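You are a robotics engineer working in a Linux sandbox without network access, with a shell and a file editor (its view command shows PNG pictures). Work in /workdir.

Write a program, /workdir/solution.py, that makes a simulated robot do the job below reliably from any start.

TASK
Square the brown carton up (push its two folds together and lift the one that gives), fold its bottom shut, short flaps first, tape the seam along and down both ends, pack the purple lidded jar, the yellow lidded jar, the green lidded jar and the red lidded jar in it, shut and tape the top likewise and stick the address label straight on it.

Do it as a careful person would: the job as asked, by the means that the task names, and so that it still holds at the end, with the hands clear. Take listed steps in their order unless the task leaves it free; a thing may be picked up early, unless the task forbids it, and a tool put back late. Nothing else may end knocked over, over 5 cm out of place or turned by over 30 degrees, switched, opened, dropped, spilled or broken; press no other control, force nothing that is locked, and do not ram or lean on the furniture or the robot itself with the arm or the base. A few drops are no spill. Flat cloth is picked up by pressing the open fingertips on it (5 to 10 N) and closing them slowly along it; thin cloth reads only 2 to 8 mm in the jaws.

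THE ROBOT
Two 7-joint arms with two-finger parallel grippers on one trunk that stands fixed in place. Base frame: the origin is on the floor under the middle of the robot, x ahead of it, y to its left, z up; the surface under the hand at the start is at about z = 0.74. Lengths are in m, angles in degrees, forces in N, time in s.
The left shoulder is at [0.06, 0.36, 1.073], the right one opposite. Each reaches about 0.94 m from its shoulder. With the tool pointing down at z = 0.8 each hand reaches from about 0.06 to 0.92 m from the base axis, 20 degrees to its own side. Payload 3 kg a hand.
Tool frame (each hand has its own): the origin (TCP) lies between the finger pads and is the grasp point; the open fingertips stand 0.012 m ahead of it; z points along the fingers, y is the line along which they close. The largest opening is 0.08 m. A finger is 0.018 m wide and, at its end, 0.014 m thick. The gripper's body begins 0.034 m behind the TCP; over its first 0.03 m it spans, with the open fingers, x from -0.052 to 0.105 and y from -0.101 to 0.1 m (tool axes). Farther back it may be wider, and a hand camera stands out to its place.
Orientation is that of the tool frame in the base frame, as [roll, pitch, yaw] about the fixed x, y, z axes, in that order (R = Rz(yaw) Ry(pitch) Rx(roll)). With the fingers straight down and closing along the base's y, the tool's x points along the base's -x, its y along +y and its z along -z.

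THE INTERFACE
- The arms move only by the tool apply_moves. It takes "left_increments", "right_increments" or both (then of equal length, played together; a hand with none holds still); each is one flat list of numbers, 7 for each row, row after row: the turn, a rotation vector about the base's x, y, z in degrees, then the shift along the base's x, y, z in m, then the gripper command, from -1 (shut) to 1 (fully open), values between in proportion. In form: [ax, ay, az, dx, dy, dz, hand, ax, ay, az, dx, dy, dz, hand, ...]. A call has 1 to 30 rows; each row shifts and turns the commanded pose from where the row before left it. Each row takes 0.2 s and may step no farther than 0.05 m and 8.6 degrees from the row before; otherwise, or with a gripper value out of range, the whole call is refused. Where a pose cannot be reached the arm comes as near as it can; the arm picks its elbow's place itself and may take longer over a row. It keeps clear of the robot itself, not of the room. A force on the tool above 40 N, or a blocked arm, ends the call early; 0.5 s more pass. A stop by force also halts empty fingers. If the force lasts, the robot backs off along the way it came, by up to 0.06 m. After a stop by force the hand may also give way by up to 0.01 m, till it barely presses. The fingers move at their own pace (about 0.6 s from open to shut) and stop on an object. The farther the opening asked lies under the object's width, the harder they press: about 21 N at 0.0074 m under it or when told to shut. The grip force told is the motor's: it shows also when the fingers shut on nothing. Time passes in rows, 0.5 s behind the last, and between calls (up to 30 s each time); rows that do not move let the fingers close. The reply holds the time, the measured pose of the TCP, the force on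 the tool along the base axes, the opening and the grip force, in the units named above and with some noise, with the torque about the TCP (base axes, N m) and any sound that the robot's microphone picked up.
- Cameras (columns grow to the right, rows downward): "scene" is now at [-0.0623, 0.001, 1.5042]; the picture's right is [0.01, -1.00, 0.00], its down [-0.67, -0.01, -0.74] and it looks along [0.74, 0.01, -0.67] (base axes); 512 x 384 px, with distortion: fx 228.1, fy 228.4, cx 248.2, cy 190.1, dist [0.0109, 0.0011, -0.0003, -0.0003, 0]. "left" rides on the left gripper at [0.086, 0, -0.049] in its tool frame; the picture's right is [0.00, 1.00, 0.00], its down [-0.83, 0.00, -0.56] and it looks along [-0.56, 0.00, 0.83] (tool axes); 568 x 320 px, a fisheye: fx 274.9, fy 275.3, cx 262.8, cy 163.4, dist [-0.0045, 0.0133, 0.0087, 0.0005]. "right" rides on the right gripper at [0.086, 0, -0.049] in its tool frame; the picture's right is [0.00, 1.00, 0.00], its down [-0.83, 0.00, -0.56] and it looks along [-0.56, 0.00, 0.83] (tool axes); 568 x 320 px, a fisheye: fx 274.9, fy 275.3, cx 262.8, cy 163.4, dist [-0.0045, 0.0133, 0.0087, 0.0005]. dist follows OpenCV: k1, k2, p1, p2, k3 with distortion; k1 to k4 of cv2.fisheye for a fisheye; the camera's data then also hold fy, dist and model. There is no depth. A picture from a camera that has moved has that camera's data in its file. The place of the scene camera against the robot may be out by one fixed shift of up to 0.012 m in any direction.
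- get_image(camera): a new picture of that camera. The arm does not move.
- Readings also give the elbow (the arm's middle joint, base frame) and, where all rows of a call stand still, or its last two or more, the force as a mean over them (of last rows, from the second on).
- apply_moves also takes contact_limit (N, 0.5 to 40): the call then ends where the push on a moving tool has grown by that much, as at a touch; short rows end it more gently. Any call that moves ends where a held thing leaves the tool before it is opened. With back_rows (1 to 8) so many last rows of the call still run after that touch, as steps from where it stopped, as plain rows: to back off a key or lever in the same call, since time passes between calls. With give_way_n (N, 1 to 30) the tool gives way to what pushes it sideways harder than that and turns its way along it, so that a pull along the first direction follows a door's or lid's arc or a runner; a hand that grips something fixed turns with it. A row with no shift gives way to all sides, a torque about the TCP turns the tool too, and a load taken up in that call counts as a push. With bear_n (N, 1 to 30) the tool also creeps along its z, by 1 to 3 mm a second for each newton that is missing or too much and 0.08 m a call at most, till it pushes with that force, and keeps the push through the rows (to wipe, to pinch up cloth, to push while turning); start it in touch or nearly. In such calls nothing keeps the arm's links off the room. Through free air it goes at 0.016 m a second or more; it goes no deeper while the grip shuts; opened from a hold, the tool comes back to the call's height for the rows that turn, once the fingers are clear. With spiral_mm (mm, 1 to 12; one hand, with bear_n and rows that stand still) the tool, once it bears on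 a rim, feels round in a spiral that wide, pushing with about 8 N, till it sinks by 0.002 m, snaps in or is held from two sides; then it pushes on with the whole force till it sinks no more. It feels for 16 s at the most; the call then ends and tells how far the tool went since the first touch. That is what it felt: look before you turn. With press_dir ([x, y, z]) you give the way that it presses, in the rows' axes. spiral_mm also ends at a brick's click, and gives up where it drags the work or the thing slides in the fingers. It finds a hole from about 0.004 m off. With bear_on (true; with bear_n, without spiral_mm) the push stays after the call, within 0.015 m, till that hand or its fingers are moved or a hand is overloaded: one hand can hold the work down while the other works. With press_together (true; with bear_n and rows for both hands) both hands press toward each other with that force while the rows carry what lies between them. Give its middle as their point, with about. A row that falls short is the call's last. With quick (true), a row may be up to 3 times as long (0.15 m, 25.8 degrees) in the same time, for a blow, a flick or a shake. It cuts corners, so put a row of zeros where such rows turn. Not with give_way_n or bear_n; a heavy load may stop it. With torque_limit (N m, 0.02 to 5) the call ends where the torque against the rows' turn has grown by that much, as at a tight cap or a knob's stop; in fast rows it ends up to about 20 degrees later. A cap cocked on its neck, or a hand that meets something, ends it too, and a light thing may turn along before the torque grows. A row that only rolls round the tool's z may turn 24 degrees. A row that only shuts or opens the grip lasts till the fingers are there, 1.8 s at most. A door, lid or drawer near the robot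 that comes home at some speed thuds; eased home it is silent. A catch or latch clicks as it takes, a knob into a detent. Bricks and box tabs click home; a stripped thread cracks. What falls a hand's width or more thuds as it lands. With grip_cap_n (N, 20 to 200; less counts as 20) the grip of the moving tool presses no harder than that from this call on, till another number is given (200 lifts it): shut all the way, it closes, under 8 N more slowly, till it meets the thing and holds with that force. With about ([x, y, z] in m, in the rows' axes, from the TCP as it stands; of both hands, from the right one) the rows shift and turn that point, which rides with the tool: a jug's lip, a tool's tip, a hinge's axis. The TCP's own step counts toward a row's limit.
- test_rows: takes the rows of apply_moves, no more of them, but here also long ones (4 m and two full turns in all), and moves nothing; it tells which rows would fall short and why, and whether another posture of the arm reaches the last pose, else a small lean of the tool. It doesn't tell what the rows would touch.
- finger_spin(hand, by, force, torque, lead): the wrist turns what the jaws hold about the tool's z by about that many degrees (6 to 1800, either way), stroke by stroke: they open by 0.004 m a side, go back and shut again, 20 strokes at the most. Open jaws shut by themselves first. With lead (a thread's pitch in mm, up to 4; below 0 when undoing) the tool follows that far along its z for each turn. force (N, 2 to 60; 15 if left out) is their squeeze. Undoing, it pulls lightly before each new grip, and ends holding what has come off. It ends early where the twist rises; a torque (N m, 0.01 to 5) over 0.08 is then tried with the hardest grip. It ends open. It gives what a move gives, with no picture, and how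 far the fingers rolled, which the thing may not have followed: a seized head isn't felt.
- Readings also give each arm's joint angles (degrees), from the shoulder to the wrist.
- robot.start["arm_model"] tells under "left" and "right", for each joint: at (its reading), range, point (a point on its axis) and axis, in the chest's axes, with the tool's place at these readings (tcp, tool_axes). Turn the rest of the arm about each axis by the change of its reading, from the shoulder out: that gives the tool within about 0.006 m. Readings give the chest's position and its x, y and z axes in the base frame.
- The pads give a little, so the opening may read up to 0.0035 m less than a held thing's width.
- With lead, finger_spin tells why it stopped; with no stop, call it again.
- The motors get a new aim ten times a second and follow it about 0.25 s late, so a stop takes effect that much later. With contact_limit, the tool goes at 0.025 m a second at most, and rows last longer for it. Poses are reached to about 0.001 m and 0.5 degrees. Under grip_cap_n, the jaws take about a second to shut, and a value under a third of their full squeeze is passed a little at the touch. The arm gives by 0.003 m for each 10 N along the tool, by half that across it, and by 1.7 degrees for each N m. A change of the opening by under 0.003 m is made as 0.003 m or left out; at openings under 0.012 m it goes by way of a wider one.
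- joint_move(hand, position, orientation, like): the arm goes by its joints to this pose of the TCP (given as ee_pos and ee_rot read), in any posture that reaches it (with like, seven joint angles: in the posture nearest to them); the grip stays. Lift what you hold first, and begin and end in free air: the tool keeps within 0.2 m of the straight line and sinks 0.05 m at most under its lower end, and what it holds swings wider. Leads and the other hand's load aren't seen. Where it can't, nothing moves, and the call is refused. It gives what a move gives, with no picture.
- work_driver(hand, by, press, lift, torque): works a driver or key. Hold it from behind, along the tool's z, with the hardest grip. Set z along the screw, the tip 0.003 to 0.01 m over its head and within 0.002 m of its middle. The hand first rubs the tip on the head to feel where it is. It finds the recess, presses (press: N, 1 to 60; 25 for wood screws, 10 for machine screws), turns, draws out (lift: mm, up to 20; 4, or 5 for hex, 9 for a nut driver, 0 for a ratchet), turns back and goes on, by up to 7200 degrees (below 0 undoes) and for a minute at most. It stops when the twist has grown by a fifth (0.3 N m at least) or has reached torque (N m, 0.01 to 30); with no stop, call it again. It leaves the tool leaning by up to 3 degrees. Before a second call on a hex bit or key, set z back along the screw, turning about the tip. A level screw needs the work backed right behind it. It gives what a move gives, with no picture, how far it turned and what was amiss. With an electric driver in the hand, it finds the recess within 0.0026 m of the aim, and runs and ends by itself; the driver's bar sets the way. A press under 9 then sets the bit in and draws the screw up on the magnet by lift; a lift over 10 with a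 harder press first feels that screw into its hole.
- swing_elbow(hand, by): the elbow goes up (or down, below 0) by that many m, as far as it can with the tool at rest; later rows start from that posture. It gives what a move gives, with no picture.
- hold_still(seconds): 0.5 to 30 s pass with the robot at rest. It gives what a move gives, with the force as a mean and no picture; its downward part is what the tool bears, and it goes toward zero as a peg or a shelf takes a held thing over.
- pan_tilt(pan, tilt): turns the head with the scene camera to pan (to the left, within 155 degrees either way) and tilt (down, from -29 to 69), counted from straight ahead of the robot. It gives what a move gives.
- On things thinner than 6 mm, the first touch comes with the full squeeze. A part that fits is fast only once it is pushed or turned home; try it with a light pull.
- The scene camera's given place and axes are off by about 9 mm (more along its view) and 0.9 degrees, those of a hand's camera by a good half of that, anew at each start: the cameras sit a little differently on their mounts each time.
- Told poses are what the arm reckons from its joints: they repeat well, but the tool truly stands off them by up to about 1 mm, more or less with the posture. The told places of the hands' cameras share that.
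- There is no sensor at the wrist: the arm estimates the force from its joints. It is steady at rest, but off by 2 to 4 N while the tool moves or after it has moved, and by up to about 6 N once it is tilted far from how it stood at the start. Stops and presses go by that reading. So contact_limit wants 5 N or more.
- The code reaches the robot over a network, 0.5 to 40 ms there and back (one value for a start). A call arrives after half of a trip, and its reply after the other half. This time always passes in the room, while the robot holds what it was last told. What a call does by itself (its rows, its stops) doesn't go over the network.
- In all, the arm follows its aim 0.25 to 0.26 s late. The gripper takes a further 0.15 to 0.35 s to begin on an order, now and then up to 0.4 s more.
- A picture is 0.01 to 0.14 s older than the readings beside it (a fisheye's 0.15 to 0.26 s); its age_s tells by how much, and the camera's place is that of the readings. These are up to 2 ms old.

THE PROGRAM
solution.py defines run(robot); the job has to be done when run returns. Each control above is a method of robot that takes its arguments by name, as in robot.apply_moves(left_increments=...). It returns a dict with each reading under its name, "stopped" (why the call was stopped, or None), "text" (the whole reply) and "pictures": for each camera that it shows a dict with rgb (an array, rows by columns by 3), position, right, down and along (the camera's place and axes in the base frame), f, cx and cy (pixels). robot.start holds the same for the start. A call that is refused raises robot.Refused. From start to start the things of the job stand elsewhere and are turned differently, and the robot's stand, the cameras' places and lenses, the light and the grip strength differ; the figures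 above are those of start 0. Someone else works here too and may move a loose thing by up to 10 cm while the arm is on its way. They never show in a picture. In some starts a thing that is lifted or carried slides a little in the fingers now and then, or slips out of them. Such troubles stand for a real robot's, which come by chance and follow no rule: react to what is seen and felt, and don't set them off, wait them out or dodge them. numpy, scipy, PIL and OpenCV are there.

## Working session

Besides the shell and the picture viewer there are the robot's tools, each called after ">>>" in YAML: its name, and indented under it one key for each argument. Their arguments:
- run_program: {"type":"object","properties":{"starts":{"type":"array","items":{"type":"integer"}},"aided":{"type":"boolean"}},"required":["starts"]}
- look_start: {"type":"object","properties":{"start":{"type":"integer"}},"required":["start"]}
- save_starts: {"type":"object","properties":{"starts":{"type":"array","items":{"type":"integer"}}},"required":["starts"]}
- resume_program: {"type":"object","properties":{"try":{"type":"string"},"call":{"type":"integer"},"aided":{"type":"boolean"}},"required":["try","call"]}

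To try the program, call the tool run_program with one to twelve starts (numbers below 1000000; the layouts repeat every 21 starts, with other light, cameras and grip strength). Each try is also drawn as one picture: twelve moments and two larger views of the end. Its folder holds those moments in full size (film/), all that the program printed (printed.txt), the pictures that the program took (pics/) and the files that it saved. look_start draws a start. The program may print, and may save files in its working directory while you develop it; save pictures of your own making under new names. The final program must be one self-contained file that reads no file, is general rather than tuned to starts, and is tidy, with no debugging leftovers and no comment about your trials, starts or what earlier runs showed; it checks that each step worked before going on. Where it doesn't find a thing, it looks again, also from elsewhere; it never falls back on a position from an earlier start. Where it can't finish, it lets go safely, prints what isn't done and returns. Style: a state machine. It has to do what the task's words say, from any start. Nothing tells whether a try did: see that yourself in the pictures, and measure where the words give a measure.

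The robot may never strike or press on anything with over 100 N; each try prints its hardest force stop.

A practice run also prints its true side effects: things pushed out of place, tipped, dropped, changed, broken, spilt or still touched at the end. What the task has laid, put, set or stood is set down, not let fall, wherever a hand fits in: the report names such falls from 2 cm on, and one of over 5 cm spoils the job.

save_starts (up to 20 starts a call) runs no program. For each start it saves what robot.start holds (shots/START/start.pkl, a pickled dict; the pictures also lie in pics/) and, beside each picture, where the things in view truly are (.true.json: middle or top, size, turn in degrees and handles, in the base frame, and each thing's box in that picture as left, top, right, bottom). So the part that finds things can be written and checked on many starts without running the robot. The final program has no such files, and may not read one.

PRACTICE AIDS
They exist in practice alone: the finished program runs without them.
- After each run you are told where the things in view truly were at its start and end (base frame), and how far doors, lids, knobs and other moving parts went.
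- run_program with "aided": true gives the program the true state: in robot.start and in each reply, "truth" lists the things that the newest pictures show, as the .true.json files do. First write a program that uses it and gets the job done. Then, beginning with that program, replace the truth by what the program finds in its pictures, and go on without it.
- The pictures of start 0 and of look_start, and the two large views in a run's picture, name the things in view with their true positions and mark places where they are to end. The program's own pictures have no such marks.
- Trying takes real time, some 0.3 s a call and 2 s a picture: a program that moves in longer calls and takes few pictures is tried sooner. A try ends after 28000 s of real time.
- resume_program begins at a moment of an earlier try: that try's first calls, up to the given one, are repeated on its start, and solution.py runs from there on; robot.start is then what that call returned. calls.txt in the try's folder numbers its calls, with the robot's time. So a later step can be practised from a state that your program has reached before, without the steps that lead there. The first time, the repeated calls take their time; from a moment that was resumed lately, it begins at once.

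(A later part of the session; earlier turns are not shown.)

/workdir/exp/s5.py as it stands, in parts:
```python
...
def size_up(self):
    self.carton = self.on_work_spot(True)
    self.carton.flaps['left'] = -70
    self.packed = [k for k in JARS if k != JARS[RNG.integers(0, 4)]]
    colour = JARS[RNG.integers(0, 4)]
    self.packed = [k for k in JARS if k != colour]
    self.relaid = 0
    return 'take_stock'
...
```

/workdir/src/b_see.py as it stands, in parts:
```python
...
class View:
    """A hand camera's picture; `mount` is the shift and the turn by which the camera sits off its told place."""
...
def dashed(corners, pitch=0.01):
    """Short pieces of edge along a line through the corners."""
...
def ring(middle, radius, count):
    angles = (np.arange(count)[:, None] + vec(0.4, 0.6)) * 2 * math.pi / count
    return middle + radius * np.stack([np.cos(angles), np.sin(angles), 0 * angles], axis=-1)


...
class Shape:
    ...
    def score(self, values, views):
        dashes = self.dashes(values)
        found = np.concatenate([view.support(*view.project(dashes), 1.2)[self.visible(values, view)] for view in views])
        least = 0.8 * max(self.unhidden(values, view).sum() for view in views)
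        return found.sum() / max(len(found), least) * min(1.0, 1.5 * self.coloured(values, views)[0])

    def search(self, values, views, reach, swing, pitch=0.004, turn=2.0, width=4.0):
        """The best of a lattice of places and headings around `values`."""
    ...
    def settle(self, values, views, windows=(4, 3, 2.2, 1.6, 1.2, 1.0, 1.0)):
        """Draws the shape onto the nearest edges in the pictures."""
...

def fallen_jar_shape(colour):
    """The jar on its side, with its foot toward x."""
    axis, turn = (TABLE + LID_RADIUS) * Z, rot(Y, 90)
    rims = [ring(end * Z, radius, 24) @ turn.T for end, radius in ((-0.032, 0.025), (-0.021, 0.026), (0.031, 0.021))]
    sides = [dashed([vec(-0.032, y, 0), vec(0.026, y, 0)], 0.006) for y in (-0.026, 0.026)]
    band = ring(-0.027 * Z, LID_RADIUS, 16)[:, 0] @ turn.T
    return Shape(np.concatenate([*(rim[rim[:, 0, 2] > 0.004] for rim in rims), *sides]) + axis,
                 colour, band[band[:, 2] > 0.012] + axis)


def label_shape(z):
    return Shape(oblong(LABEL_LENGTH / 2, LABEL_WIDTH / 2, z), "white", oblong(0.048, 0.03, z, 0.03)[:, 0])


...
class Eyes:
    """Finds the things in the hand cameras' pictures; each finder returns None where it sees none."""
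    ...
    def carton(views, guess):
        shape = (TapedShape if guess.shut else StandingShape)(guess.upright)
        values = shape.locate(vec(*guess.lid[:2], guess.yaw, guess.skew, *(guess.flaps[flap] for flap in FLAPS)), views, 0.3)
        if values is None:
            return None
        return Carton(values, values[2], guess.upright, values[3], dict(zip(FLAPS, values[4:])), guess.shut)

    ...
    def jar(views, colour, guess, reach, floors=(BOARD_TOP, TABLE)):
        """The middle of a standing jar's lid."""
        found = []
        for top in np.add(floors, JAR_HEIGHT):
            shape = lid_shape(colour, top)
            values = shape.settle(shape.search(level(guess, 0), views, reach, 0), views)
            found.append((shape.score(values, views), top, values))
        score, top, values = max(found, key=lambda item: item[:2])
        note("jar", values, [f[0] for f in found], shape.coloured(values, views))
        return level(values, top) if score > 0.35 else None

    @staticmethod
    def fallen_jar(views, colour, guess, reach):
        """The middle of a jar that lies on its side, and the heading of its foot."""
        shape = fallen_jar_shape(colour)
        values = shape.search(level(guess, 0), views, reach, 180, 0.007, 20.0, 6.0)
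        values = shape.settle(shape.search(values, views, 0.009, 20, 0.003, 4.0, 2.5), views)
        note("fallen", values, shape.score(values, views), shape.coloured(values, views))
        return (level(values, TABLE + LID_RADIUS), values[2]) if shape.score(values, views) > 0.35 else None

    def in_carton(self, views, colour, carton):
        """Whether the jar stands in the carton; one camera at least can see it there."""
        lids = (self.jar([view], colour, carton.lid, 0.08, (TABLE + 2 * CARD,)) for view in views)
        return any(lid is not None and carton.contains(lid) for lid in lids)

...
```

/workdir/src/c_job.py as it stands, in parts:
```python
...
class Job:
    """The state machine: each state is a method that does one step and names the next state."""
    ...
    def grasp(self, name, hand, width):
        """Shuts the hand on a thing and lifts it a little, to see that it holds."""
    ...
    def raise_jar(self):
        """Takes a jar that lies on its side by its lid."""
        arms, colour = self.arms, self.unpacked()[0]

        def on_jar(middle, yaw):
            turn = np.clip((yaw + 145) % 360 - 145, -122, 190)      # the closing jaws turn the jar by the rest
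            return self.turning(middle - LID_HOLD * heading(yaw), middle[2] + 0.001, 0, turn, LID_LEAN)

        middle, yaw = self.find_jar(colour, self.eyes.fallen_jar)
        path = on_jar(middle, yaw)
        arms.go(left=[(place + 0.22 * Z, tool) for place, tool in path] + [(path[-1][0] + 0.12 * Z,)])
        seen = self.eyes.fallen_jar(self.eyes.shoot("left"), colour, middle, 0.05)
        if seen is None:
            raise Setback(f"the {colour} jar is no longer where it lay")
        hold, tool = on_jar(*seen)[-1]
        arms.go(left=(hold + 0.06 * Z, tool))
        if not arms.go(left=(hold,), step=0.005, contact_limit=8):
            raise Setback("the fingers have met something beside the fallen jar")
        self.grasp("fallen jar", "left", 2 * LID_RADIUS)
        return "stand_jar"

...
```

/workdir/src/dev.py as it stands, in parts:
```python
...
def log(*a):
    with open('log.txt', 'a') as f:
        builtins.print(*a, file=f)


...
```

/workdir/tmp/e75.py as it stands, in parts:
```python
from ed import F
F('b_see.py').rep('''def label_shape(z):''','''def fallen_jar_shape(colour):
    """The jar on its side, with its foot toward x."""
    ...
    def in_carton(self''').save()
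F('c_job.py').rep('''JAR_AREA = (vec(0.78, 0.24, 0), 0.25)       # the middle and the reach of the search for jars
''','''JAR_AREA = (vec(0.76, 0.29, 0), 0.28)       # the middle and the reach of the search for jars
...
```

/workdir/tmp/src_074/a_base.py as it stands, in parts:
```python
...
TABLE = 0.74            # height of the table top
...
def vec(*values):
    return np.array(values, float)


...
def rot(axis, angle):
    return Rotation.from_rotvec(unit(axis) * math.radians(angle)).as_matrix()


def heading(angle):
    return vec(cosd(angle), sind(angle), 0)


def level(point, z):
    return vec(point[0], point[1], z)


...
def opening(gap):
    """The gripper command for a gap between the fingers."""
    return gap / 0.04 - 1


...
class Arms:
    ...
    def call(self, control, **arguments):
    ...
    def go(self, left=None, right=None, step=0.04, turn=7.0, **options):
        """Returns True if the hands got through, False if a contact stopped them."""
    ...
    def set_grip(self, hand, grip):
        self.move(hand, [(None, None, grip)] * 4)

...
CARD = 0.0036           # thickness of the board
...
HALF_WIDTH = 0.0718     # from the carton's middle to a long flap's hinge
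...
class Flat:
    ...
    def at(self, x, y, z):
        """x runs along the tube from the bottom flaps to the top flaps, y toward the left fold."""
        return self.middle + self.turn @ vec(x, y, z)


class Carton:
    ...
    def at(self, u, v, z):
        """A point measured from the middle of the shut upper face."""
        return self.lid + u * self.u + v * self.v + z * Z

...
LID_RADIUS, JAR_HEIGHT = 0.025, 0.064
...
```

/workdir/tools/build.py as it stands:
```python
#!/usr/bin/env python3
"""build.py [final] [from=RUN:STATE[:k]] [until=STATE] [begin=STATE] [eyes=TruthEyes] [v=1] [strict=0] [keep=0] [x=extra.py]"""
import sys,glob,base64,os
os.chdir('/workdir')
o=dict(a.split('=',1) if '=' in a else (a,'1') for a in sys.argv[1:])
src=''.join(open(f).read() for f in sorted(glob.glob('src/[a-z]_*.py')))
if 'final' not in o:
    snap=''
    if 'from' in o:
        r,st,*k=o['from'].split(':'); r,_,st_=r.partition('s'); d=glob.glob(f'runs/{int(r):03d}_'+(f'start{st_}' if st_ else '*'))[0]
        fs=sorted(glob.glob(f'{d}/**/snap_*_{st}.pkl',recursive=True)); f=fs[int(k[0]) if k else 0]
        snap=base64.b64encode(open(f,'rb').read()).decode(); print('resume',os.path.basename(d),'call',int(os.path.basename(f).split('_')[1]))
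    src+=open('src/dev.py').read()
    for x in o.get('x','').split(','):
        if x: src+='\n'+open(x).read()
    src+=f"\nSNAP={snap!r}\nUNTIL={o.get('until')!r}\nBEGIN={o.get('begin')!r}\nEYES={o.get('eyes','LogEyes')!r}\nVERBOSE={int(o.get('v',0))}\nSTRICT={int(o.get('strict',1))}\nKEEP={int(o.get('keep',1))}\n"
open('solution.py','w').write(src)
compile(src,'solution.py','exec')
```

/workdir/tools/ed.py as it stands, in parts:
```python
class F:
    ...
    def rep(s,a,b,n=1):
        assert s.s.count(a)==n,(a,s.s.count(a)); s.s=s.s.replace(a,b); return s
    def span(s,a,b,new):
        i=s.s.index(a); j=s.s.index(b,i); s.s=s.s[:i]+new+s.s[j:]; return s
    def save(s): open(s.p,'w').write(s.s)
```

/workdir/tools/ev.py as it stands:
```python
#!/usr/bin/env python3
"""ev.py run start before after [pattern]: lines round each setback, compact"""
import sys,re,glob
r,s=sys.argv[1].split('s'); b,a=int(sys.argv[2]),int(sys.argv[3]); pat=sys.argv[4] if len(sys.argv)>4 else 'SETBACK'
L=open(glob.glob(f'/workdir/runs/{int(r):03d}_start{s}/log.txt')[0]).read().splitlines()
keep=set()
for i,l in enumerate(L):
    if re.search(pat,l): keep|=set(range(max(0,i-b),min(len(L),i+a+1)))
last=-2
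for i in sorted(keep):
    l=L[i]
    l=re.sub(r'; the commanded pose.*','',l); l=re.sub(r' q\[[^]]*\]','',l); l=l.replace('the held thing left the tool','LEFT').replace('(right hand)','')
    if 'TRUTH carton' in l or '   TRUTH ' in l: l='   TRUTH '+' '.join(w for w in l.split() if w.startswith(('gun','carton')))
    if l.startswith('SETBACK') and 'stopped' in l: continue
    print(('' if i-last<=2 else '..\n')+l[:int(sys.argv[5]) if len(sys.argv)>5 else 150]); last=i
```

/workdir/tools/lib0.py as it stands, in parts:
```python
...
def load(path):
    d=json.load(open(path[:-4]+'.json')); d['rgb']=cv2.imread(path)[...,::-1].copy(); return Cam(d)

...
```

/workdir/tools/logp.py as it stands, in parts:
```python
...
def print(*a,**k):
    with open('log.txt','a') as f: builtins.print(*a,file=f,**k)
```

```bash
cd /workdir; cat > tools/jl.sh <<'E'
r=$1; shift
for s in "$@"; do echo "### $s"; grep -E "RELAY|FALLEN|   JAR |SETBACK" runs/${r}_start$s/log.txt | sed -E 's/   //; s/score //; s/FALLEN_JAR/F/; s/ (red|yellow|green|purple) / /' | grep -v "JAR None" | awk '!seen[$0]++' | cut -c1-80 | head -${N:-26} | paste -d'|' - -; done
E
bash tools/jl.sh 075 2 5 12 17
```

```text
### 2
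JAR [852,214,814] [[0.83,0.73]] ERR [-2.2,-1.0,0.0]|JAR [853,214,814] [[0.83,0.36]] ERR [-1.0,-1.3,0.0]
F [631,250,765] yaw 1 [[0.53]] ERR [-0.1,-0.3,-1.0,0.7]|F [631,250,765] yaw 0 [[0.56]] ERR [0.3,-0.3,-1.0,0.5]
RELAY [688, 445, 766] -1|JAR [640,439,804] [[0.26,0.37]] ERR [-49.4,-5.6,6.0]
F [688,444,765] yaw 2 [[0.41]] ERR [-0.9,-1.3,-1.0,3.2]|F [688,444,765] yaw -0 [[0.66]] ERR [-0.6,-0.8,-1.0,1.0]
JAR [616,218,804] [[0.78,0.79]] ERR [0.2,-1.1,0.0]|JAR [616,218,804] [[0.42,0.86]] ERR [-0.1,-1.3,0.0]
F [636,249,765] yaw 0 [[0.54]] ERR [-0.7,-1.0,-1.0,-0.8]|F [637,249,765] yaw 0 [[0.61]] ERR [-0.1,-0.6,-1.0,-1.0]
RELAY [615, 184, 766] 150|SETBACK stand_jar the left hand fell short of its aim
JAR [616,219,804] [[0.79,0.85]] ERR [0.1,-1.4,0.0]|JAR [615,219,804] [[0.42,0.81]] ERR [-0.5,-1.1,0.0]
F [636,261,765] yaw -0 [[0.43]] ERR [-0.5,1.4,-1.0,-8.2]|F [637,260,765] yaw -2 [[0.58]] ERR [-0.1,0.3,-1.0,-9.5]
RELAY [672, 450, 766] -110|JAR [643,436,814] [[0.43,0.42]] ERR [-28.1,-14.5,16.0]
JAR [645,441,804] [[0.31,0.47]] ERR [-26.4,-9.7,6.0]|SETBACK take_jar the is not between the fingers
JAR [652,438,804] [[0.37,0.45]] ERR [-24.1,-10.9,6.0]|JAR [650,440,804] [[0.27,0.43]] ERR [-25.6,-8.5,6.0]
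JAR [654,441,804] [[0.39,0.41]] ERR [-19.0,-5.8,7.0]|JAR [648,440,804] [[0.24,0.44]] ERR [-25.4,-7.1,7.0]
### 5
JAR [842,202,814] [[0.82,0.68]] ERR [-0.4,-0.1,0.0]|JAR [842,202,814] [[0.8,0.36]] ERR [0.4,-0.0,0.0]
F [634,240,765] yaw 6 [[0.43]] ERR [0.2,0.5,-1.0,1.4]|F [635,240,765] yaw 5 [[0.53]] ERR [0.9,-0.1,-1.0,0.3]
RELAY [680, 441, 766] 137|JAR [660,416,804] [[0.36,0.39]] ERR [-20.6,-25.1,6.0]
F [681,435,765] yaw 140 [[0.39]] ERR [-0.5,-5.8,-1.0,3.3]|F [682,441,765] yaw 136 [[0.6]] ERR [0.9,-0.1,-1.0,-1.2]
JAR [619,219,804] [[0.77,0.87]] ERR [1.1,0.4,0.0]|JAR [618,219,804] [[0.39,0.85]] ERR [0.3,0.4,0.0]
F [637,256,765] yaw -3 [[0.53]] ERR [-0.1,-0.1,-1.0,-2.7]|F [638,255,765] yaw -4 [[0.57]] ERR [1.0,-1.1,-1.0,-4.0]
RELAY [623, 408, 766] -60|F [621,407,765] yaw -59 [[0.57]] ERR [0.4,-0.8,-1.0,-2.6]
F [622,408,765] yaw -59 [[0.64]] ERR [0.9,-0.4,-1.0,-3.2]|JAR [618,219,804] [[0.73,0.85]] ERR [1.4,0.2,0.0]
JAR [617,219,804] [[0.43,0.85]] ERR [0.4,0.4,0.0]|F [639,247,765] yaw 2 [[0.48]] ERR [1.1,-0.1,-1.0,0.6]
F [640,247,765] yaw 1 [[0.62]] ERR [1.8,-0.3,-1.0,-0.2]|RELAY [643, 265, 766] 18
F [642,263,765] yaw 19 [[0.48]] ERR [0.3,0.0,-1.0,0.5]|F [643,264,765] yaw 20 [[0.56]] ERR [0.7,1.1,-1.0,1.6]
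JAR [619,219,804] [[0.77,0.88]] ERR [0.7,-0.2,0.0]|JAR [618,219,804] [[0.41,0.85]] ERR [-0.1,-0.0,0.0]
F [638,259,765] yaw -1 [[0.53]] ERR [1.0,0.6,-1.0,1.6]|F [639,258,765] yaw -3 [[0.53]] ERR [1.7,-0.4,-1.0,0.4]
### 12
JAR [752,229,814] [[0.92,0.64]] ERR [-0.2,0.2,0.0]|JAR [752,229,814] [[0.81,0.35]] ERR [-0.0,-0.0,0.0]
F [638,255,765] yaw -0 [[0.61]] ERR [0.6,0.9,-1.0,0.7]|F [638,255,765] yaw -1 [[0.7]] ERR [0.6,0.6,-1.0,-0.3]
RELAY [614, 250, 766] -8|F None [[0.1]] 
F [614,250,765] yaw -10 [[0.49]] ERR [-0.3,0.6,-1.0,-1.3]|F [614,249,765] yaw -8 [[0.68]] ERR [0.4,0.3,-1.0,1.0]
JAR [617,221,804] [[0.56,0.73]] ERR [0.5,0.8,0.0]|JAR [616,221,804] [[0.39,0.85]] ERR [-0.7,0.7,0.0]
F [638,255,765] yaw -2 [[0.6]] ERR [0.2,0.5,-1.0,0.5]|F [638,255,765] yaw -3 [[0.68]] ERR [0.0,0.2,-1.0,-0.6]
RELAY [775, 456, 766] -71|F None [[0.22]] 
F [743,502,765] yaw 108 [[0.37]] ERR [-31.4,46.4,-1.0,-1.6]|F [758,507,765] yaw 107 [[0.52]] ERR [-15.7,50.8,-1.0,-2.9]
F None [[0.05]] |F None [[0.12]] 
F None [[0.09]] |SETBACK raise_jar the jar is not to be seen
F None [[0.02]] |F None [[0.18]] 
F None [[0.16]] |F None [[0.06]] 
F None [[0.13]] |F None [[0.08]] 
### 17
JAR [758,200,814] [[0.8,0.61]] ERR [-0.6,-1.0,0.0]|JAR [758,200,814] [[0.87,0.36]] ERR [-0.6,-1.2,0.0]
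F [636,261,765] yaw -1 [[0.58]] ERR [0.3,-0.2,-1.0,2.1]|F [637,261,765] yaw -2 [[0.7]] ERR [1.1,-0.5,-1.0,0.9]
RELAY [664, 451, 766] 128|F [663,449,765] yaw 127 [[0.41]] ERR [0.9,-1.8,-1.0,-1.2]
F [663,450,765] yaw 128 [[0.74]] ERR [0.7,-0.9,-1.0,0.4]|JAR [617,220,804] [[0.65,0.82]] ERR [0.5,-0.3,0.0]
JAR [616,220,804] [[0.51,0.92]] ERR [0.3,-0.4,0.0]|F [637,252,765] yaw -1 [[0.6]] ERR [0.1,-1.0,-1.0,0.1]
F [638,252,765] yaw -2 [[0.69]] ERR [0.7,-1.2,-1.0,-1.2]|RELAY [624, 327, 766] -99
F [625,326,765] yaw -100 [[0.66]] ERR [-0.4,-1.0,-1.0,-1.7]|F [625,326,765] yaw -99 [[0.66]] ERR [-0.5,-0.8,-1.0,-1.1]
JAR [616,219,804] [[0.63,0.84]] ERR [0.1,-1.3,0.0]|JAR [616,219,804] [[0.3,0.88]] ERR [-0.3,-1.2,0.0]
F [639,253,765] yaw 0 [[0.57]] ERR [0.2,-0.7,-1.0,-0.7]|F [640,253,765] yaw -1 [[0.69]] ERR [1.2,-1.0,-1.0,-1.7]
RELAY [643, 287, 766] 138|F [645,289,765] yaw 138 [[0.5]] ERR [-0.2,-2.3,-1.0,-1.4]
F [645,289,765] yaw 138 [[0.69]] ERR [-0.5,-1.6,-1.0,-0.5]|JAR [617,219,804] [[0.66,0.83]] ERR [0.9,-0.6,0.0]
JAR [617,219,804] [[0.45,0.93]] ERR [0.8,-0.7,0.0]|F [635,254,765] yaw -1 [[0.56]] ERR [-0.7,-0.7,-1.0,2.6]
F [636,254,765] yaw -3 [[0.67]] ERR [0.3,-0.8,-1.0,1.0]|RELAY [674, 448, 766] 168
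```

```bash
cd /workdir; python3 tools/ev.py 75s2 3 0 "fell short" 260; python3 tools/ev.py 75s17 3 0 "fell short" 260; grep -h -B3 "fell short" runs/075_start{2,17}/log.txt | grep -o "q\[[^]]*\]"; python3 tools/ev.py 75s5 5 1 "met something" 200; cat runs/072_*/log.txt runs/074_*/log.txt | grep "   JAR " | grep -v None | python3 -c "
import sys,re
s=sorted((max(map(float,re.search(r'score \[\[([^]]*)',l).group(1).split(','))),len(re.search(r'score \[\[([^]]*)',l).group(1).split(','))) for l in sys.stdin)
print([x for x,n in s if n==2][:12],[x for x,n in s if n==1][:12],len(s))"
```

```text
..
   RELAY [615, 184, 766] 150
134 t204 stand_jar:2070 |L [611,249,920] F[2.5,0.0,-3.9] g49.6 NEAR [red l.body 4]
135 t210 stand_jar:2072 |L [636,171,920] F[1.2,-0.6,-2.1] g49.6 >> left hand out of reach, approached as far as the arm can: row 26 (row 26: joint 2, 7 at its end (1 is at the shoulder); short by 0.0 m and 4.0 degrees
SETBACK stand_jar the left hand fell short of its aim
..
288 t467 stand_jar:2070 |L [611,255,920] F[-1.7,-1.9,-1.5] g49.8 NEAR [yellow l.body 5]
289 t473 stand_jar:2072 |L [696,443,920] F[-0.6,0.6,-0.3] g49.8
290 t475 stand_jar:2072 |L [696,443,920] F[-1.3,-1.2,-1.2] g49.8 >> left hand out of reach, approached as far as the arm can: row 3 (row 3: joint 2, 7 at its end (1 is at the shoulder); short by 0.0 m and 6.0 degrees)
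SETBACK stand_jar the left hand fell short of its aim
q[76,99,-104,95,84,112,118]
q[49,74,-83,89,60,89,112]
q[45,99,-106,86,87,113,119]
..
   FALLEN_JAR red [649,345,765] yaw 151 score [[0.47]] ERR [2.5,2.4,-1.0,-2.4]
394 t631 raise_jar:1645 |L [669,334,886] F[-1.0,0.0,-1.6] g80.0
   FALLEN_JAR red [646,345,765] yaw 150 score [[0.58]] ERR [0.5,1.6,-1.0,-3.2]
397 t634 raise_jar:1650 |L [667,333,826] F[-2.4,-0.2,-2.2] g80.0
398 t636 raise_jar:1651 |L [667,332,790] F[-2.3,-1.0,0.4] g80.0 STOP stopped in row 9 (left hand): the force on the tool changed by as much as was asked
SETBACK raise_jar the fingers have met something beside the fallen jar
   TRUTH gun[745,-425,769]y10t0
[0.51, 0.54, 0.55, 0.55, 0.55, 0.55, 0.56, 0.56, 0.56, 0.57, 0.57, 0.57] [0.62, 0.62, 0.62, 0.63, 0.64, 0.67, 0.68, 0.69, 0.69, 0.7, 0.7, 0.7] 722
```

```bash
cd /workdir; cat > tmp/e76.py <<'E'
from ed import F
F('b_see.py').span('''def fallen_jar_shape''','''def label_shape''','''class FallenJarShape(Shape):
    """The jar on its side; its yaw is the heading of its foot."""

    def __init__(self, colour):
        axis, turn = (TABLE + LID_RADIUS) * Z, rot(Y, 90)
        rims = [ring(end * Z, radius, 24) @ turn.T for end, radius in ((-0.032, 0.025), (-0.021, 0.026), (0.031, 0.021))]
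        sides = [dashed([vec(-0.032, y, 0), vec(0.026, y, 0)], 0.006) for y in (-0.026, 0.026)]
        band = ring(-0.027 * Z, LID_RADIUS, 16)[:, 0] @ turn.T
        super().__init__(np.concatenate([*(rim[rim[:, 0, 2] > 0.004] for rim in rims), *sides]) + axis,
                         colour, band[band[:, 2] > 0.012] + axis)

    def fit(self, views, guess, reach):
        """The score and the values of the best fit; the glass may lie to either side of the lid."""
        rough = self.search(level(guess, 0), views, reach, 180, 0.007, 20.0, 6.0)
        fits = [self.settle(self.search(start, views, 0.012, 20, 0.003, 4.0, 2.5), views)
                for start in (rough, rough - 0.054 * heading(rough[2]) + 180 * Z)]
        return max(((self.score(values, views), values) for values in fits), key=lambda pair: pair[0])


''').rep('''        return level(values, top) if score > 0.35 else None
''','''        if score < 0.35 or score < 0.6 and score < FallenJarShape(colour).fit(views, values, 0.06)[0]:
            return None
        return level(values, top)
''').span('''        shape = fallen_jar_shape(colour)''','''    def in_carton''','''        score, values = FallenJarShape(colour).fit(views, guess, reach)
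        note("fallen", values, score)
        return (level(values, TABLE + LID_RADIUS), values[2]) if score > 0.35 else None

''').save()
F('c_job.py').rep('(yaw + 145) % 360 - 145, -122, 190)','(yaw + 215) % 360 - 215, -200, 130)').rep('colour, middle, 0.05)','colour, middle, 0.08)').save()
E
cd tools; PYTHONPATH=.:$PYTHONPATH python3 ../tmp/e76.py; cd ..; cat > tmp/j2.py <<'E'
import json,sys,time,glob,pickle
src=''.join(open('/workdir/src/'+f).read() for f in ('a_base.py','b_see.py','c_job.py')); exec(src)
N=[]
def note(*a): N.append(a)
def view(d,n,mount):
    r=pickle.load(open(f'{d}/view_{n:04d}.pkl','rb')); p=dict(r['pic']); p['rgb']=cv2.imdecode(np.frombuffer(p['rgb'],np.uint8),1); return View(p,mount[r['cam']])
for d in sorted(glob.glob('/workdir/runs/075_*')):
    seen=set(); out=[]
    for f in sorted(glob.glob(d+'/case_*jar.pkl')):
        C=pickle.load(open(f,'rb')); col=C['args'][0]; t=C['things'].get(col+' lidded jar')
        if not t or t['tilt']<45: continue
        key=(C['method'],tuple(t['centre']),round(C['args'][2],2))
        if key in seen: continue
        seen.add(key); v=[view(d,C['last'],C['mount'])]; a=list(C['args'])
        if C['method']=='jar':
            o=Eyes.jar(v,*a)
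            if o is not None: out.append(f'FALSE-STANDING {C["last"]} t{t["tilt"]} {np.round(N[-1][2],2)} r{a[2]}')
        else:
            a[2]=max(a[2],.08); o=Eyes.fallen_jar(v,*a)
            e=None if o is None else round(1000*np.linalg.norm((o[0]-t['centre'])[:2]))
            out.append(f'{"far" if a[2]>.1 else "near"}:{e}/{N[-1][2]:.2f}')
    print(d[-8:],' '.join(out))
E
python3 tmp/j2.py
```

```text
_start12 far:1/0.61 near:1/0.70 far:None/0.10 near:0/0.68 far:1/0.60 near:0/0.68 far:None/0.22 near:0/0.69
_start17 far:0/0.58 near:1/0.70 far:2/0.41 near:1/0.74 far:1/0.60 near:1/0.69 far:1/0.66 near:1/0.66 far:1/0.57 near:2/0.69 far:2/0.50 near:2/0.69 far:1/0.56 near:1/0.67 far:0/0.58 near:1/0.69 far:1/0.52 near:1/0.68
5_start2 far:0/0.53 near:0/0.56 far:2/0.41 near:1/0.66 far:1/0.54 near:1/0.61 far:1/0.43 near:0/0.58 far:None/0.31 near:2/0.68 far:1/0.52 near:0/0.61
5_start5 far:1/0.43 near:1/0.53 far:6/0.39 near:1/0.60 far:0/0.53 near:1/0.57 far:1/0.57 near:1/0.64 far:1/0.48 near:2/0.62 far:0/0.48 near:1/0.56 far:1/0.53 near:2/0.53 far:0/0.41 near:0/0.64 far:2/0.51 near:2/0.61 far:4/0.47 near:2/0.58
```

```bash
cd /workdir; for k in upend lay_label carry_gun put_jar turn_over; do echo $k $(cat runs/0[5-7]*/log.txt | grep -c "^== $k"); done; grep -l "left the tool" runs/*/log.txt | while read f; do grep -H "^SETBACK.*left the tool" $f; done | awk '{print $2}' | sort | uniq -c; cat exp/d1.py | head -70
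```

```text
upend 49
lay_label 22
carry_gun 111
put_jar 577
turn_over 24
      2 bring_gun
      4 put_jar
      8 return_gun
      1 stand_jar
      4 take_gun
     26 take_jar
      1 tape
      8 tape_far_end
DETAIL=0
DRILLS=[('caught',0.097),('flip',),('drop',0,10,80,0.68,-0.45),('drop',0,10,-80,0.68,-0.45)]+[('random',)]*6
```

```bash
cd /workdir; cat > exp/s6.py <<'E'
# carton stress: lift the standing carton by its flap again and again
_stand = Job.stand_carton
def stand_carton(self):
    _stand(self)
    arms = self.arms
    place = self.carton.at(0.007, -HALF_WIDTH, 0.0572)
    n = 0
    while arms.reading['time'] < 900:
        n += 1
        try:
            arms.go(left=(place,))
            self.grasp('carton', 'left', CARD)
            arms.go(left=[(place + vec(0.03, 0.08, 0.04),), (place + vec(0.03, 0, 0.04),), (place + 0.01 * Z,)], step=0.015)
            arms.go(left=(place,), step=0.004)
            arms.set_grip('left', opening(0.02))
        except Setback as e:
            log('SLIP?', n, e)
            arms.call('get_image', camera='scene')
            break
    log('CYCLES', n)
    raise Halt
Job.stand_carton = stand_carton
E
python3 tools/build.py strict=0 keep=0 x=exp/s6.py
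```

```text
(no output)
```

>>> run_program:
  starts: [3,8,42]
  aided: true

```text
start 3: the program ran to its end; ended at 164 s after 84 calls; force stops 0; side effects: jam carton front bottom is still touched; picture: runs/076_start3/film.png
truly, at the start (base frame, m): brown carton middle [0.722, -0.006, 0.742], turned -103.0 degrees; purple lidded jar middle [0.748, 0.287, 0.782], turned -85.0 degrees; brown carton inside top [0.678, 0.004, 0.813], turned -103.0 degrees; yellow lidded jar middle [0.768, 0.199, 0.782], turned -67.0 degrees; green lidded jar middle [0.832, 0.306, 0.782], turned -72.0 degrees; red lidded jar middle [0.852, 0.218, 0.782], turned -89.0 degrees; address label middle [0.848, -0.295, 0.815], turned -93.0 degrees; brown carton back wall middle [0.69, -0.142, 0.751], turned to 178.0 degrees (shut 90.0, open 0.0); brown carton back bottom flap middle [0.606, -0.123, 0.751], turned to 0.0 degrees (shut 90.0, open 0.0); brown carton right bottom flap middle [0.604, -0.148, 0.744], turned to -0.0 degrees (shut 90.0, open 0.0); brown carton back top flap middle [0.774, -0.162, 0.751], turned to 0.0 degrees (shut 90.0, open 0.0); brown carton left wall middle [0.727, 0.018, 0.748], turned to 2.0 degrees (shut 90.0, open 0.0); brown carton front bottom flap middle [0.637, 0.014, 0.742], turned to 0.0 degrees (shut 90.0, open 0.0); brown carton left bottom flap middle [0.647, 0.037, 0.748], turned to 0.0 degrees (shut 90.0, open 0.0); brown carton front top flap middle [0.806, -0.026, 0.742], turned to 0.0 degrees (shut 90.0, open 0.0); brown carton left top flap middle [0.807, 0.0, 0.748], turned to 0.0 degrees (shut 90.0, open 0.0)
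truly, at the end (base frame, m): brown carton middle [0.665, -0.134, 0.902], turned -6.0 degrees; purple lidded jar middle [0.748, 0.287, 0.782], turned -85.0 degrees; brown carton inside top [0.672, -0.06, 0.944], turned -6.0 degrees; yellow lidded jar middle [0.768, 0.199, 0.782], turned -67.0 degrees; green lidded jar middle [0.832, 0.306, 0.782], turned -72.0 degrees; red lidded jar middle [0.852, 0.218, 0.782], turned -89.0 degrees; address label middle [0.848, -0.295, 0.815], turned -93.0 degrees; brown carton front bottom flap middle [0.665, -0.131, 0.988], turned to -2.2 degrees (shut 90.0, open 0.0); brown carton right bottom flap middle [0.778, -0.07, 0.982], turned to -0.0 degrees (shut 90.0, open 0.0); brown carton left bottom flap middle [0.585, -0.05, 0.981], turned to 0.0 degrees (shut 90.0, open 0.0); brown carton back bottom flap middle [0.698, 0.01, 0.982], turned to 0.0 degrees (shut 90.0, open 0.0); brown carton right wall middle [0.778, -0.074, 0.899], turned to 82.5 degrees (shut 90.0, open 0.0); brown carton left wall middle [0.585, -0.054, 0.899], turned to 82.5 degrees (shut 90.0, open 0.0); brown carton back wall middle [0.697, 0.006, 0.896], turned to 97.5 degrees (shut 90.0, open 0.0); brown carton front top flap middle [0.665, -0.137, 0.816], turned to 0.1 degrees (shut 90.0, open 0.0); brown carton right top flap middle [0.777, -0.077, 0.817], turned to -0.0 degrees (shut 90.0, open 0.0)
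truly, parts that move: brown carton back wall turns from 90 (shut) to 0 (open) degrees: 178 at the start, 47.4 to 178 on the way, 97.5 at the end; brown carton back bottom flap turns from 90 (shut) to 0 (open) degrees: 0 at the start, 0 to 0 on the way, 0 at the end; brown carton right bottom flap turns from 90 (shut) to 0 (open) degrees: -0 at the start, -0 to -0 on the way, -0 at the end; brown carton back top flap turns from 90 (shut) to 0 (open) degrees: 0 at the start, 0 to 0 on the way, 0 at the end; brown carton left wall turns from 90 (shut) to 0 (open) degrees: 2 at the start, 2 to 88.5 on the way, 82.5 at the end; brown carton front bottom flap turns from 90 (shut) to 0 (open) degrees: 0 at the start, -3.1 to 0.1 on the way, -2.2 at the end; brown carton left bottom flap turns from 90 (shut) to 0 (open) degrees: 0 at the start, 0 to 0 on the way, 0 at the end; brown carton front top flap turns from 90 (shut) to 0 (open) degrees: 0 at the start, 0 to 0.1 on the way, 0.1 at the end

start 8: the program ran to its end; ended at 165 s after 86 calls; force stops 0; side effects: jam carton front bottom is still touched; picture: runs/076_start8/film.png
truly, at the start (base frame, m): brown carton middle [0.711, 0.019, 0.742], turned -85.0 degrees; purple lidded jar middle [0.76, 0.311, 0.782], turned -96.0 degrees; brown carton inside top [0.666, 0.015, 0.813], turned -85.0 degrees; yellow lidded jar middle [0.764, 0.221, 0.782], turned -78.0 degrees; green lidded jar middle [0.846, 0.314, 0.782], turned -83.0 degrees; red lidded jar middle [0.85, 0.224, 0.782], turned -100.0 degrees; address label middle [0.836, -0.275, 0.815], turned -99.0 degrees; brown carton back bottom flap middle [0.636, -0.127, 0.751], turned to 0.0 degrees (shut 90.0, open 0.0); brown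 carton front bottom flap middle [0.625, 0.012, 0.742], turned to 0.0 degrees (shut 90.0, open 0.0); brown carton left bottom flap middle [0.627, 0.037, 0.748], turned to 0.0 degrees (shut 90.0, open 0.0); brown carton back wall middle [0.722, -0.121, 0.751], turned to 178.0 degrees (shut 90.0, open 0.0); brown carton left wall middle [0.709, 0.044, 0.748], turned to 2.0 degrees (shut 90.0, open 0.0); brown carton back top flap middle [0.808, -0.114, 0.751], turned to 0.0 degrees (shut 90.0, open 0.0); brown carton front top flap middle [0.797, 0.026, 0.742], turned to 0.0 degrees (shut 90.0, open 0.0); brown carton left top flap middle [0.791, 0.05, 0.748], turned to 0.0 degrees (shut 90.0, open 0.0); label feeder middle [0.861, -0.279, 0.777], turned -99.0 degrees
truly, at the end (base frame, m): brown carton middle [0.669, -0.128, 0.902], turned -6.0 degrees; purple lidded jar middle [0.76, 0.311, 0.782], turned -96.0 degrees; brown carton inside top [0.676, -0.055, 0.943], turned -6.0 degrees; yellow lidded jar middle [0.764, 0.221, 0.782], turned -78.0 degrees; green lidded jar middle [0.846, 0.314, 0.782], turned -83.0 degrees; red lidded jar middle [0.85, 0.224, 0.782], turned -100.0 degrees; address label middle [0.836, -0.275, 0.815], turned -99.0 degrees; brown carton front bottom flap middle [0.669, -0.126, 0.988], turned to -2.2 degrees (shut 90.0, open 0.0); brown carton right bottom flap middle [0.781, -0.065, 0.981], turned to -0.0 degrees (shut 90.0, open 0.0); brown carton left bottom flap middle [0.588, -0.045, 0.981], turned to 0.0 degrees (shut 90.0, open 0.0); brown carton back bottom flap middle [0.699, 0.016, 0.982], turned to 0.0 degrees (shut 90.0, open 0.0); brown carton right wall middle [0.78, -0.068, 0.899], turned to 83.2 degrees (shut 90.0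, open 0.0); brown carton left wall middle [0.588, -0.048, 0.899], turned to 83.2 degrees (shut 90.0, open 0.0); brown carton back wall middle [0.699, 0.012, 0.896], turned to 96.8 degrees (shut 90.0, open 0.0); brown carton front top flap middle [0.669, -0.132, 0.815], turned to 0.1 degrees (shut 90.0, open 0.0); brown carton right top flap middle [0.78, -0.071, 0.817], turned to 0.1 degrees (shut 90.0, open 0.0)
truly, parts that move: brown carton back bottom flap turns from 90 (shut) to 0 (open) degrees: 0 at the start, 0 to 0 on the way, 0 at the end; brown carton front bottom flap turns from 90 (shut) to 0 (open) degrees: 0 at the start, -3.1 to 0.1 on the way, -2.2 at the end; brown carton left bottom flap turns from 90 (shut) to 0 (open) degrees: 0 at the start, 0 to 0 on the way, 0 at the end; brown carton back wall turns from 90 (shut) to 0 (open) degrees: 178 at the start, 47.5 to 178 on the way, 96.8 at the end; brown carton left wall turns from 90 (shut) to 0 (open) degrees: 2 at the start, 2 to 88.6 on the way, 83.2 at the end; brown carton back top flap turns from 90 (shut) to 0 (open) degrees: 0 at the start, 0 to 0 on the way, 0 at the end; brown carton front top flap turns from 90 (shut) to 0 (open) degrees: 0 at the start, 0 to 0.1 on the way, 0.1 at the end; brown carton left top flap turns from 90 (shut) to 0 (open) degrees: 0 at the start, 0 to 0 on the way, 0 at the end

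start 42: the program ran to its end; ended at 168 s after 85 calls; force stops 0; side effects: jam carton front bottom is still touched; picture: runs/076_start42/film.png
truly, at the start (base frame, m): brown carton middle [0.713, 0.023, 0.742], turned -82.0 degrees; purple lidded jar middle [0.771, 0.291, 0.782], turned -103.0 degrees; brown carton inside top [0.669, 0.017, 0.813], turned -82.0 degrees; yellow lidded jar middle [0.763, 0.201, 0.782], turned -85.0 degrees; green lidded jar middle [0.857, 0.283, 0.782], turned -90.0 degrees; red lidded jar middle [0.849, 0.193, 0.782], turned -107.0 degrees; address label middle [0.826, -0.281, 0.815], turned -85.0 degrees; brown carton back bottom flap middle [0.646, -0.127, 0.751], turned to 0.0 degrees (shut 90.0, open 0.0); brown carton left bottom flap middle [0.628, 0.037, 0.748], turned to 0.0 degrees (shut 90.0, open 0.0); brown carton back wall middle [0.732, -0.115, 0.751], turned to 178.0 degrees (shut 90.0, open 0.0); parcel board middle [0.81, 0.242, 0.745], turned -95.0 degrees; brown carton left wall middle [0.71, 0.048, 0.748], turned to 2.0 degrees (shut 90.0, open 0.0); brown carton front bottom flap middle [0.627, 0.012, 0.742], turned to 0.0 degrees (shut 90.0, open 0.0); brown carton left top flap middle [0.791, 0.059, 0.748], turned to 0.0 degrees (shut 90.0, open 0.0); brown carton back top flap middle [0.817, -0.104, 0.751], turned to 0.0 degrees (shut 90.0, open 0.0); brown carton front top flap middle [0.799, 0.035, 0.742], turned to 0.0 degrees (shut 90.0, open 0.0)
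truly, at the end (base frame, m): brown carton middle [0.667, -0.13, 0.901], turned -6.0 degrees; purple lidded jar middle [0.771, 0.291, 0.782], turned -103.0 degrees; brown carton inside top [0.674, -0.056, 0.943], turned -6.0 degrees; yellow lidded jar middle [0.763, 0.201, 0.782], turned -85.0 degrees; green lidded jar middle [0.857, 0.283, 0.782], turned -90.0 degrees; red lidded jar middle [0.849, 0.193, 0.782], turned -107.0 degrees; address label middle [0.826, -0.281, 0.815], turned -85.0 degrees; brown carton front bottom flap middle [0.667, -0.127, 0.988], turned to -2.2 degrees (shut 90.0, open 0.0); brown carton right bottom flap middle [0.779, -0.067, 0.981], turned to 0.0 degrees (shut 90.0, open 0.0); brown carton left bottom flap middle [0.587, -0.046, 0.981], turned to 0.0 degrees (shut 90.0, open 0.0); brown carton back bottom flap middle [0.699, 0.014, 0.982], turned to 0.0 degrees (shut 90.0, open 0.0); brown carton right wall middle [0.779, -0.07, 0.899], turned to 82.8 degrees (shut 90.0, open 0.0); brown carton left wall middle [0.587, -0.049, 0.898], turned to 82.8 degrees (shut 90.0, open 0.0); brown carton back wall middle [0.699, 0.01, 0.896], turned to 97.2 degrees (shut 90.0, open 0.0); brown carton front top flap middle [0.667, -0.133, 0.815], turned to 0.1 degrees (shut 90.0, open 0.0); brown carton right top flap middle [0.779, -0.073, 0.816], turned to -0.0 degrees (shut 90.0, open 0.0)
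truly, parts that move: brown carton back bottom flap turns from 90 (shut) to 0 (open) degrees: 0 at the start, 0 to 0 on the way, 0 at the end; brown carton left bottom flap turns from 90 (shut) to 0 (open) degrees: 0 at the start, 0 to 0 on the way, 0 at the end; brown carton back wall turns from 90 (shut) to 0 (open) degrees: 178 at the start, 47 to 178 on the way, 97.2 at the end; brown carton left wall turns from 90 (shut) to 0 (open) degrees: 2 at the start, 2 to 89 on the way, 82.8 at the end; brown carton front bottom flap turns from 90 (shut) to 0 (open) degrees: 0 at the start, -3.1 to 0.1 on the way, -2.2 at the end; brown carton left top flap turns from 90 (shut) to 0 (open) degrees: 0 at the start, 0 to 0 on the way, 0 at the end; brown carton back top flap turns from 90 (shut) to 0 (open) degrees: 0 at the start, 0 to 0 on the way, 0 at the end; brown carton front top flap turns from 90 (shut) to 0 (open) degrees: 0 at the start, 0 to 0.1 on the way, 0.1 at the end
```

```bash
cd /workdir; grep -H -E "SLIP|CYCLES|SETBACK" runs/076_*/log.txt | cut -c1-200; for f in runs/076_*/log.txt; do tail -7 $f | cut -c1-120; done
```

```text
runs/076_start3/log.txt:SLIP? 2 the left hand fell short of its aim
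runs/076_start3/log.txt:CYCLES 2
runs/076_start42/log.txt:SLIP? 1 the left hand fell short of its aim
runs/076_start42/log.txt:CYCLES 1
runs/076_start8/log.txt:SLIP? 1 the left hand fell short of its aim
runs/076_start8/log.txt:CYCLES 1
79 t157 stand_carton:2044 |L [653,-136,970] F[-1.3,-0.3,0.1] g20.3
80 t158 stand_carton:2040 |L [653,-136,970] F[-1.3,-0.2,0.2] g20.3
81 t159 grasp:987 |L [653,-137,970] F[-1.3,-0.3,0.3] g3.2
82 t160 grasp:991 |L [652,-137,1000] F[0.0,1.2,-1.8] g3.2
83 t164 stand_carton:2042 |L [682,-133,1011] F[0.6,2.0,-0.4] g3.2 >> left hand out of reach, approached as far as the ar
SLIP? 2 the left hand fell short of its aim
CYCLES 2
80 t161 set_down:998 |L [655,-136,971] F[-0.1,0.8,-0.8] g29.3
81 t162 stand_carton:2040 |L [655,-136,971] F[-0.1,0.8,-0.9] g29.3
82 t164 grasp:987 |L [655,-136,971] F[-0.1,0.6,-0.8] g3.3
83 t165 grasp:991 |L [655,-137,1000] F[-0.6,1.3,-1.6] g3.3
84 t168 stand_carton:2042 |L [684,-129,1010] F[-2.1,1.3,-2.7] g3.3 >> left hand out of reach, approached as far as the a
SLIP? 1 the left hand fell short of its aim
CYCLES 1
81 t159 set_down:998 |L [656,-136,971] F[1.4,-0.6,0.2] g29.3
82 t159 stand_carton:2040 |L [656,-136,971] F[1.3,-0.6,0.2] g29.3
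83 t161 grasp:987 |L [656,-136,971] F[1.3,-0.5,0.2] g3.4
84 t162 grasp:991 |L [656,-136,1001] F[0.6,1.7,-3.2] g3.4
85 t165 stand_carton:2042 |L [684,-128,1010] F[1.8,0.1,-1.1] g3.4 >> left hand out of reach, approached as far as the ar
SLIP? 1 the left hand fell short of its aim
CYCLES 1
```

```bash
cd /workdir; python3 - <<'E'
import glob,pickle,re
out={}
for d in sorted(glob.glob('runs/0[67]*')):
    f=sorted(glob.glob(d+'/snap_*size_up.pkl'))
    if f:
        try: out[int(d.split('start')[1].split('_')[0])]=round(pickle.load(open(f[0],'rb'))['job']['edge']*1000)
        except Exception as e: pass
print(sorted(out.items()))
E
sed -i 's/vec(0.03, 0.08, 0.04)/vec(0, 0.08, 0.04)/; s/vec(0.03, 0, 0.04)/vec(-0.02, 0.01, 0.04)/' exp/s6.py; python3 tools/build.py strict=0 keep=0 x=exp/s6.py
```

```text
[(0, 552), (1, 552), (2, 551), (3, 550), (4, 553), (5, 552), (6, 552), (7, 551), (8, 553), (9, 552), (10, 552), (11, 551), (12, 551), (13, 552), (14, 552), (15, 552), (16, 552), (17, 551), (18, 552), (30, 552), (42, 553), (43, 552), (44, 552), (45, 552), (46, 552), (47, 553), (48, 551), (49, 552), (50, 552), (51, 551)]
```

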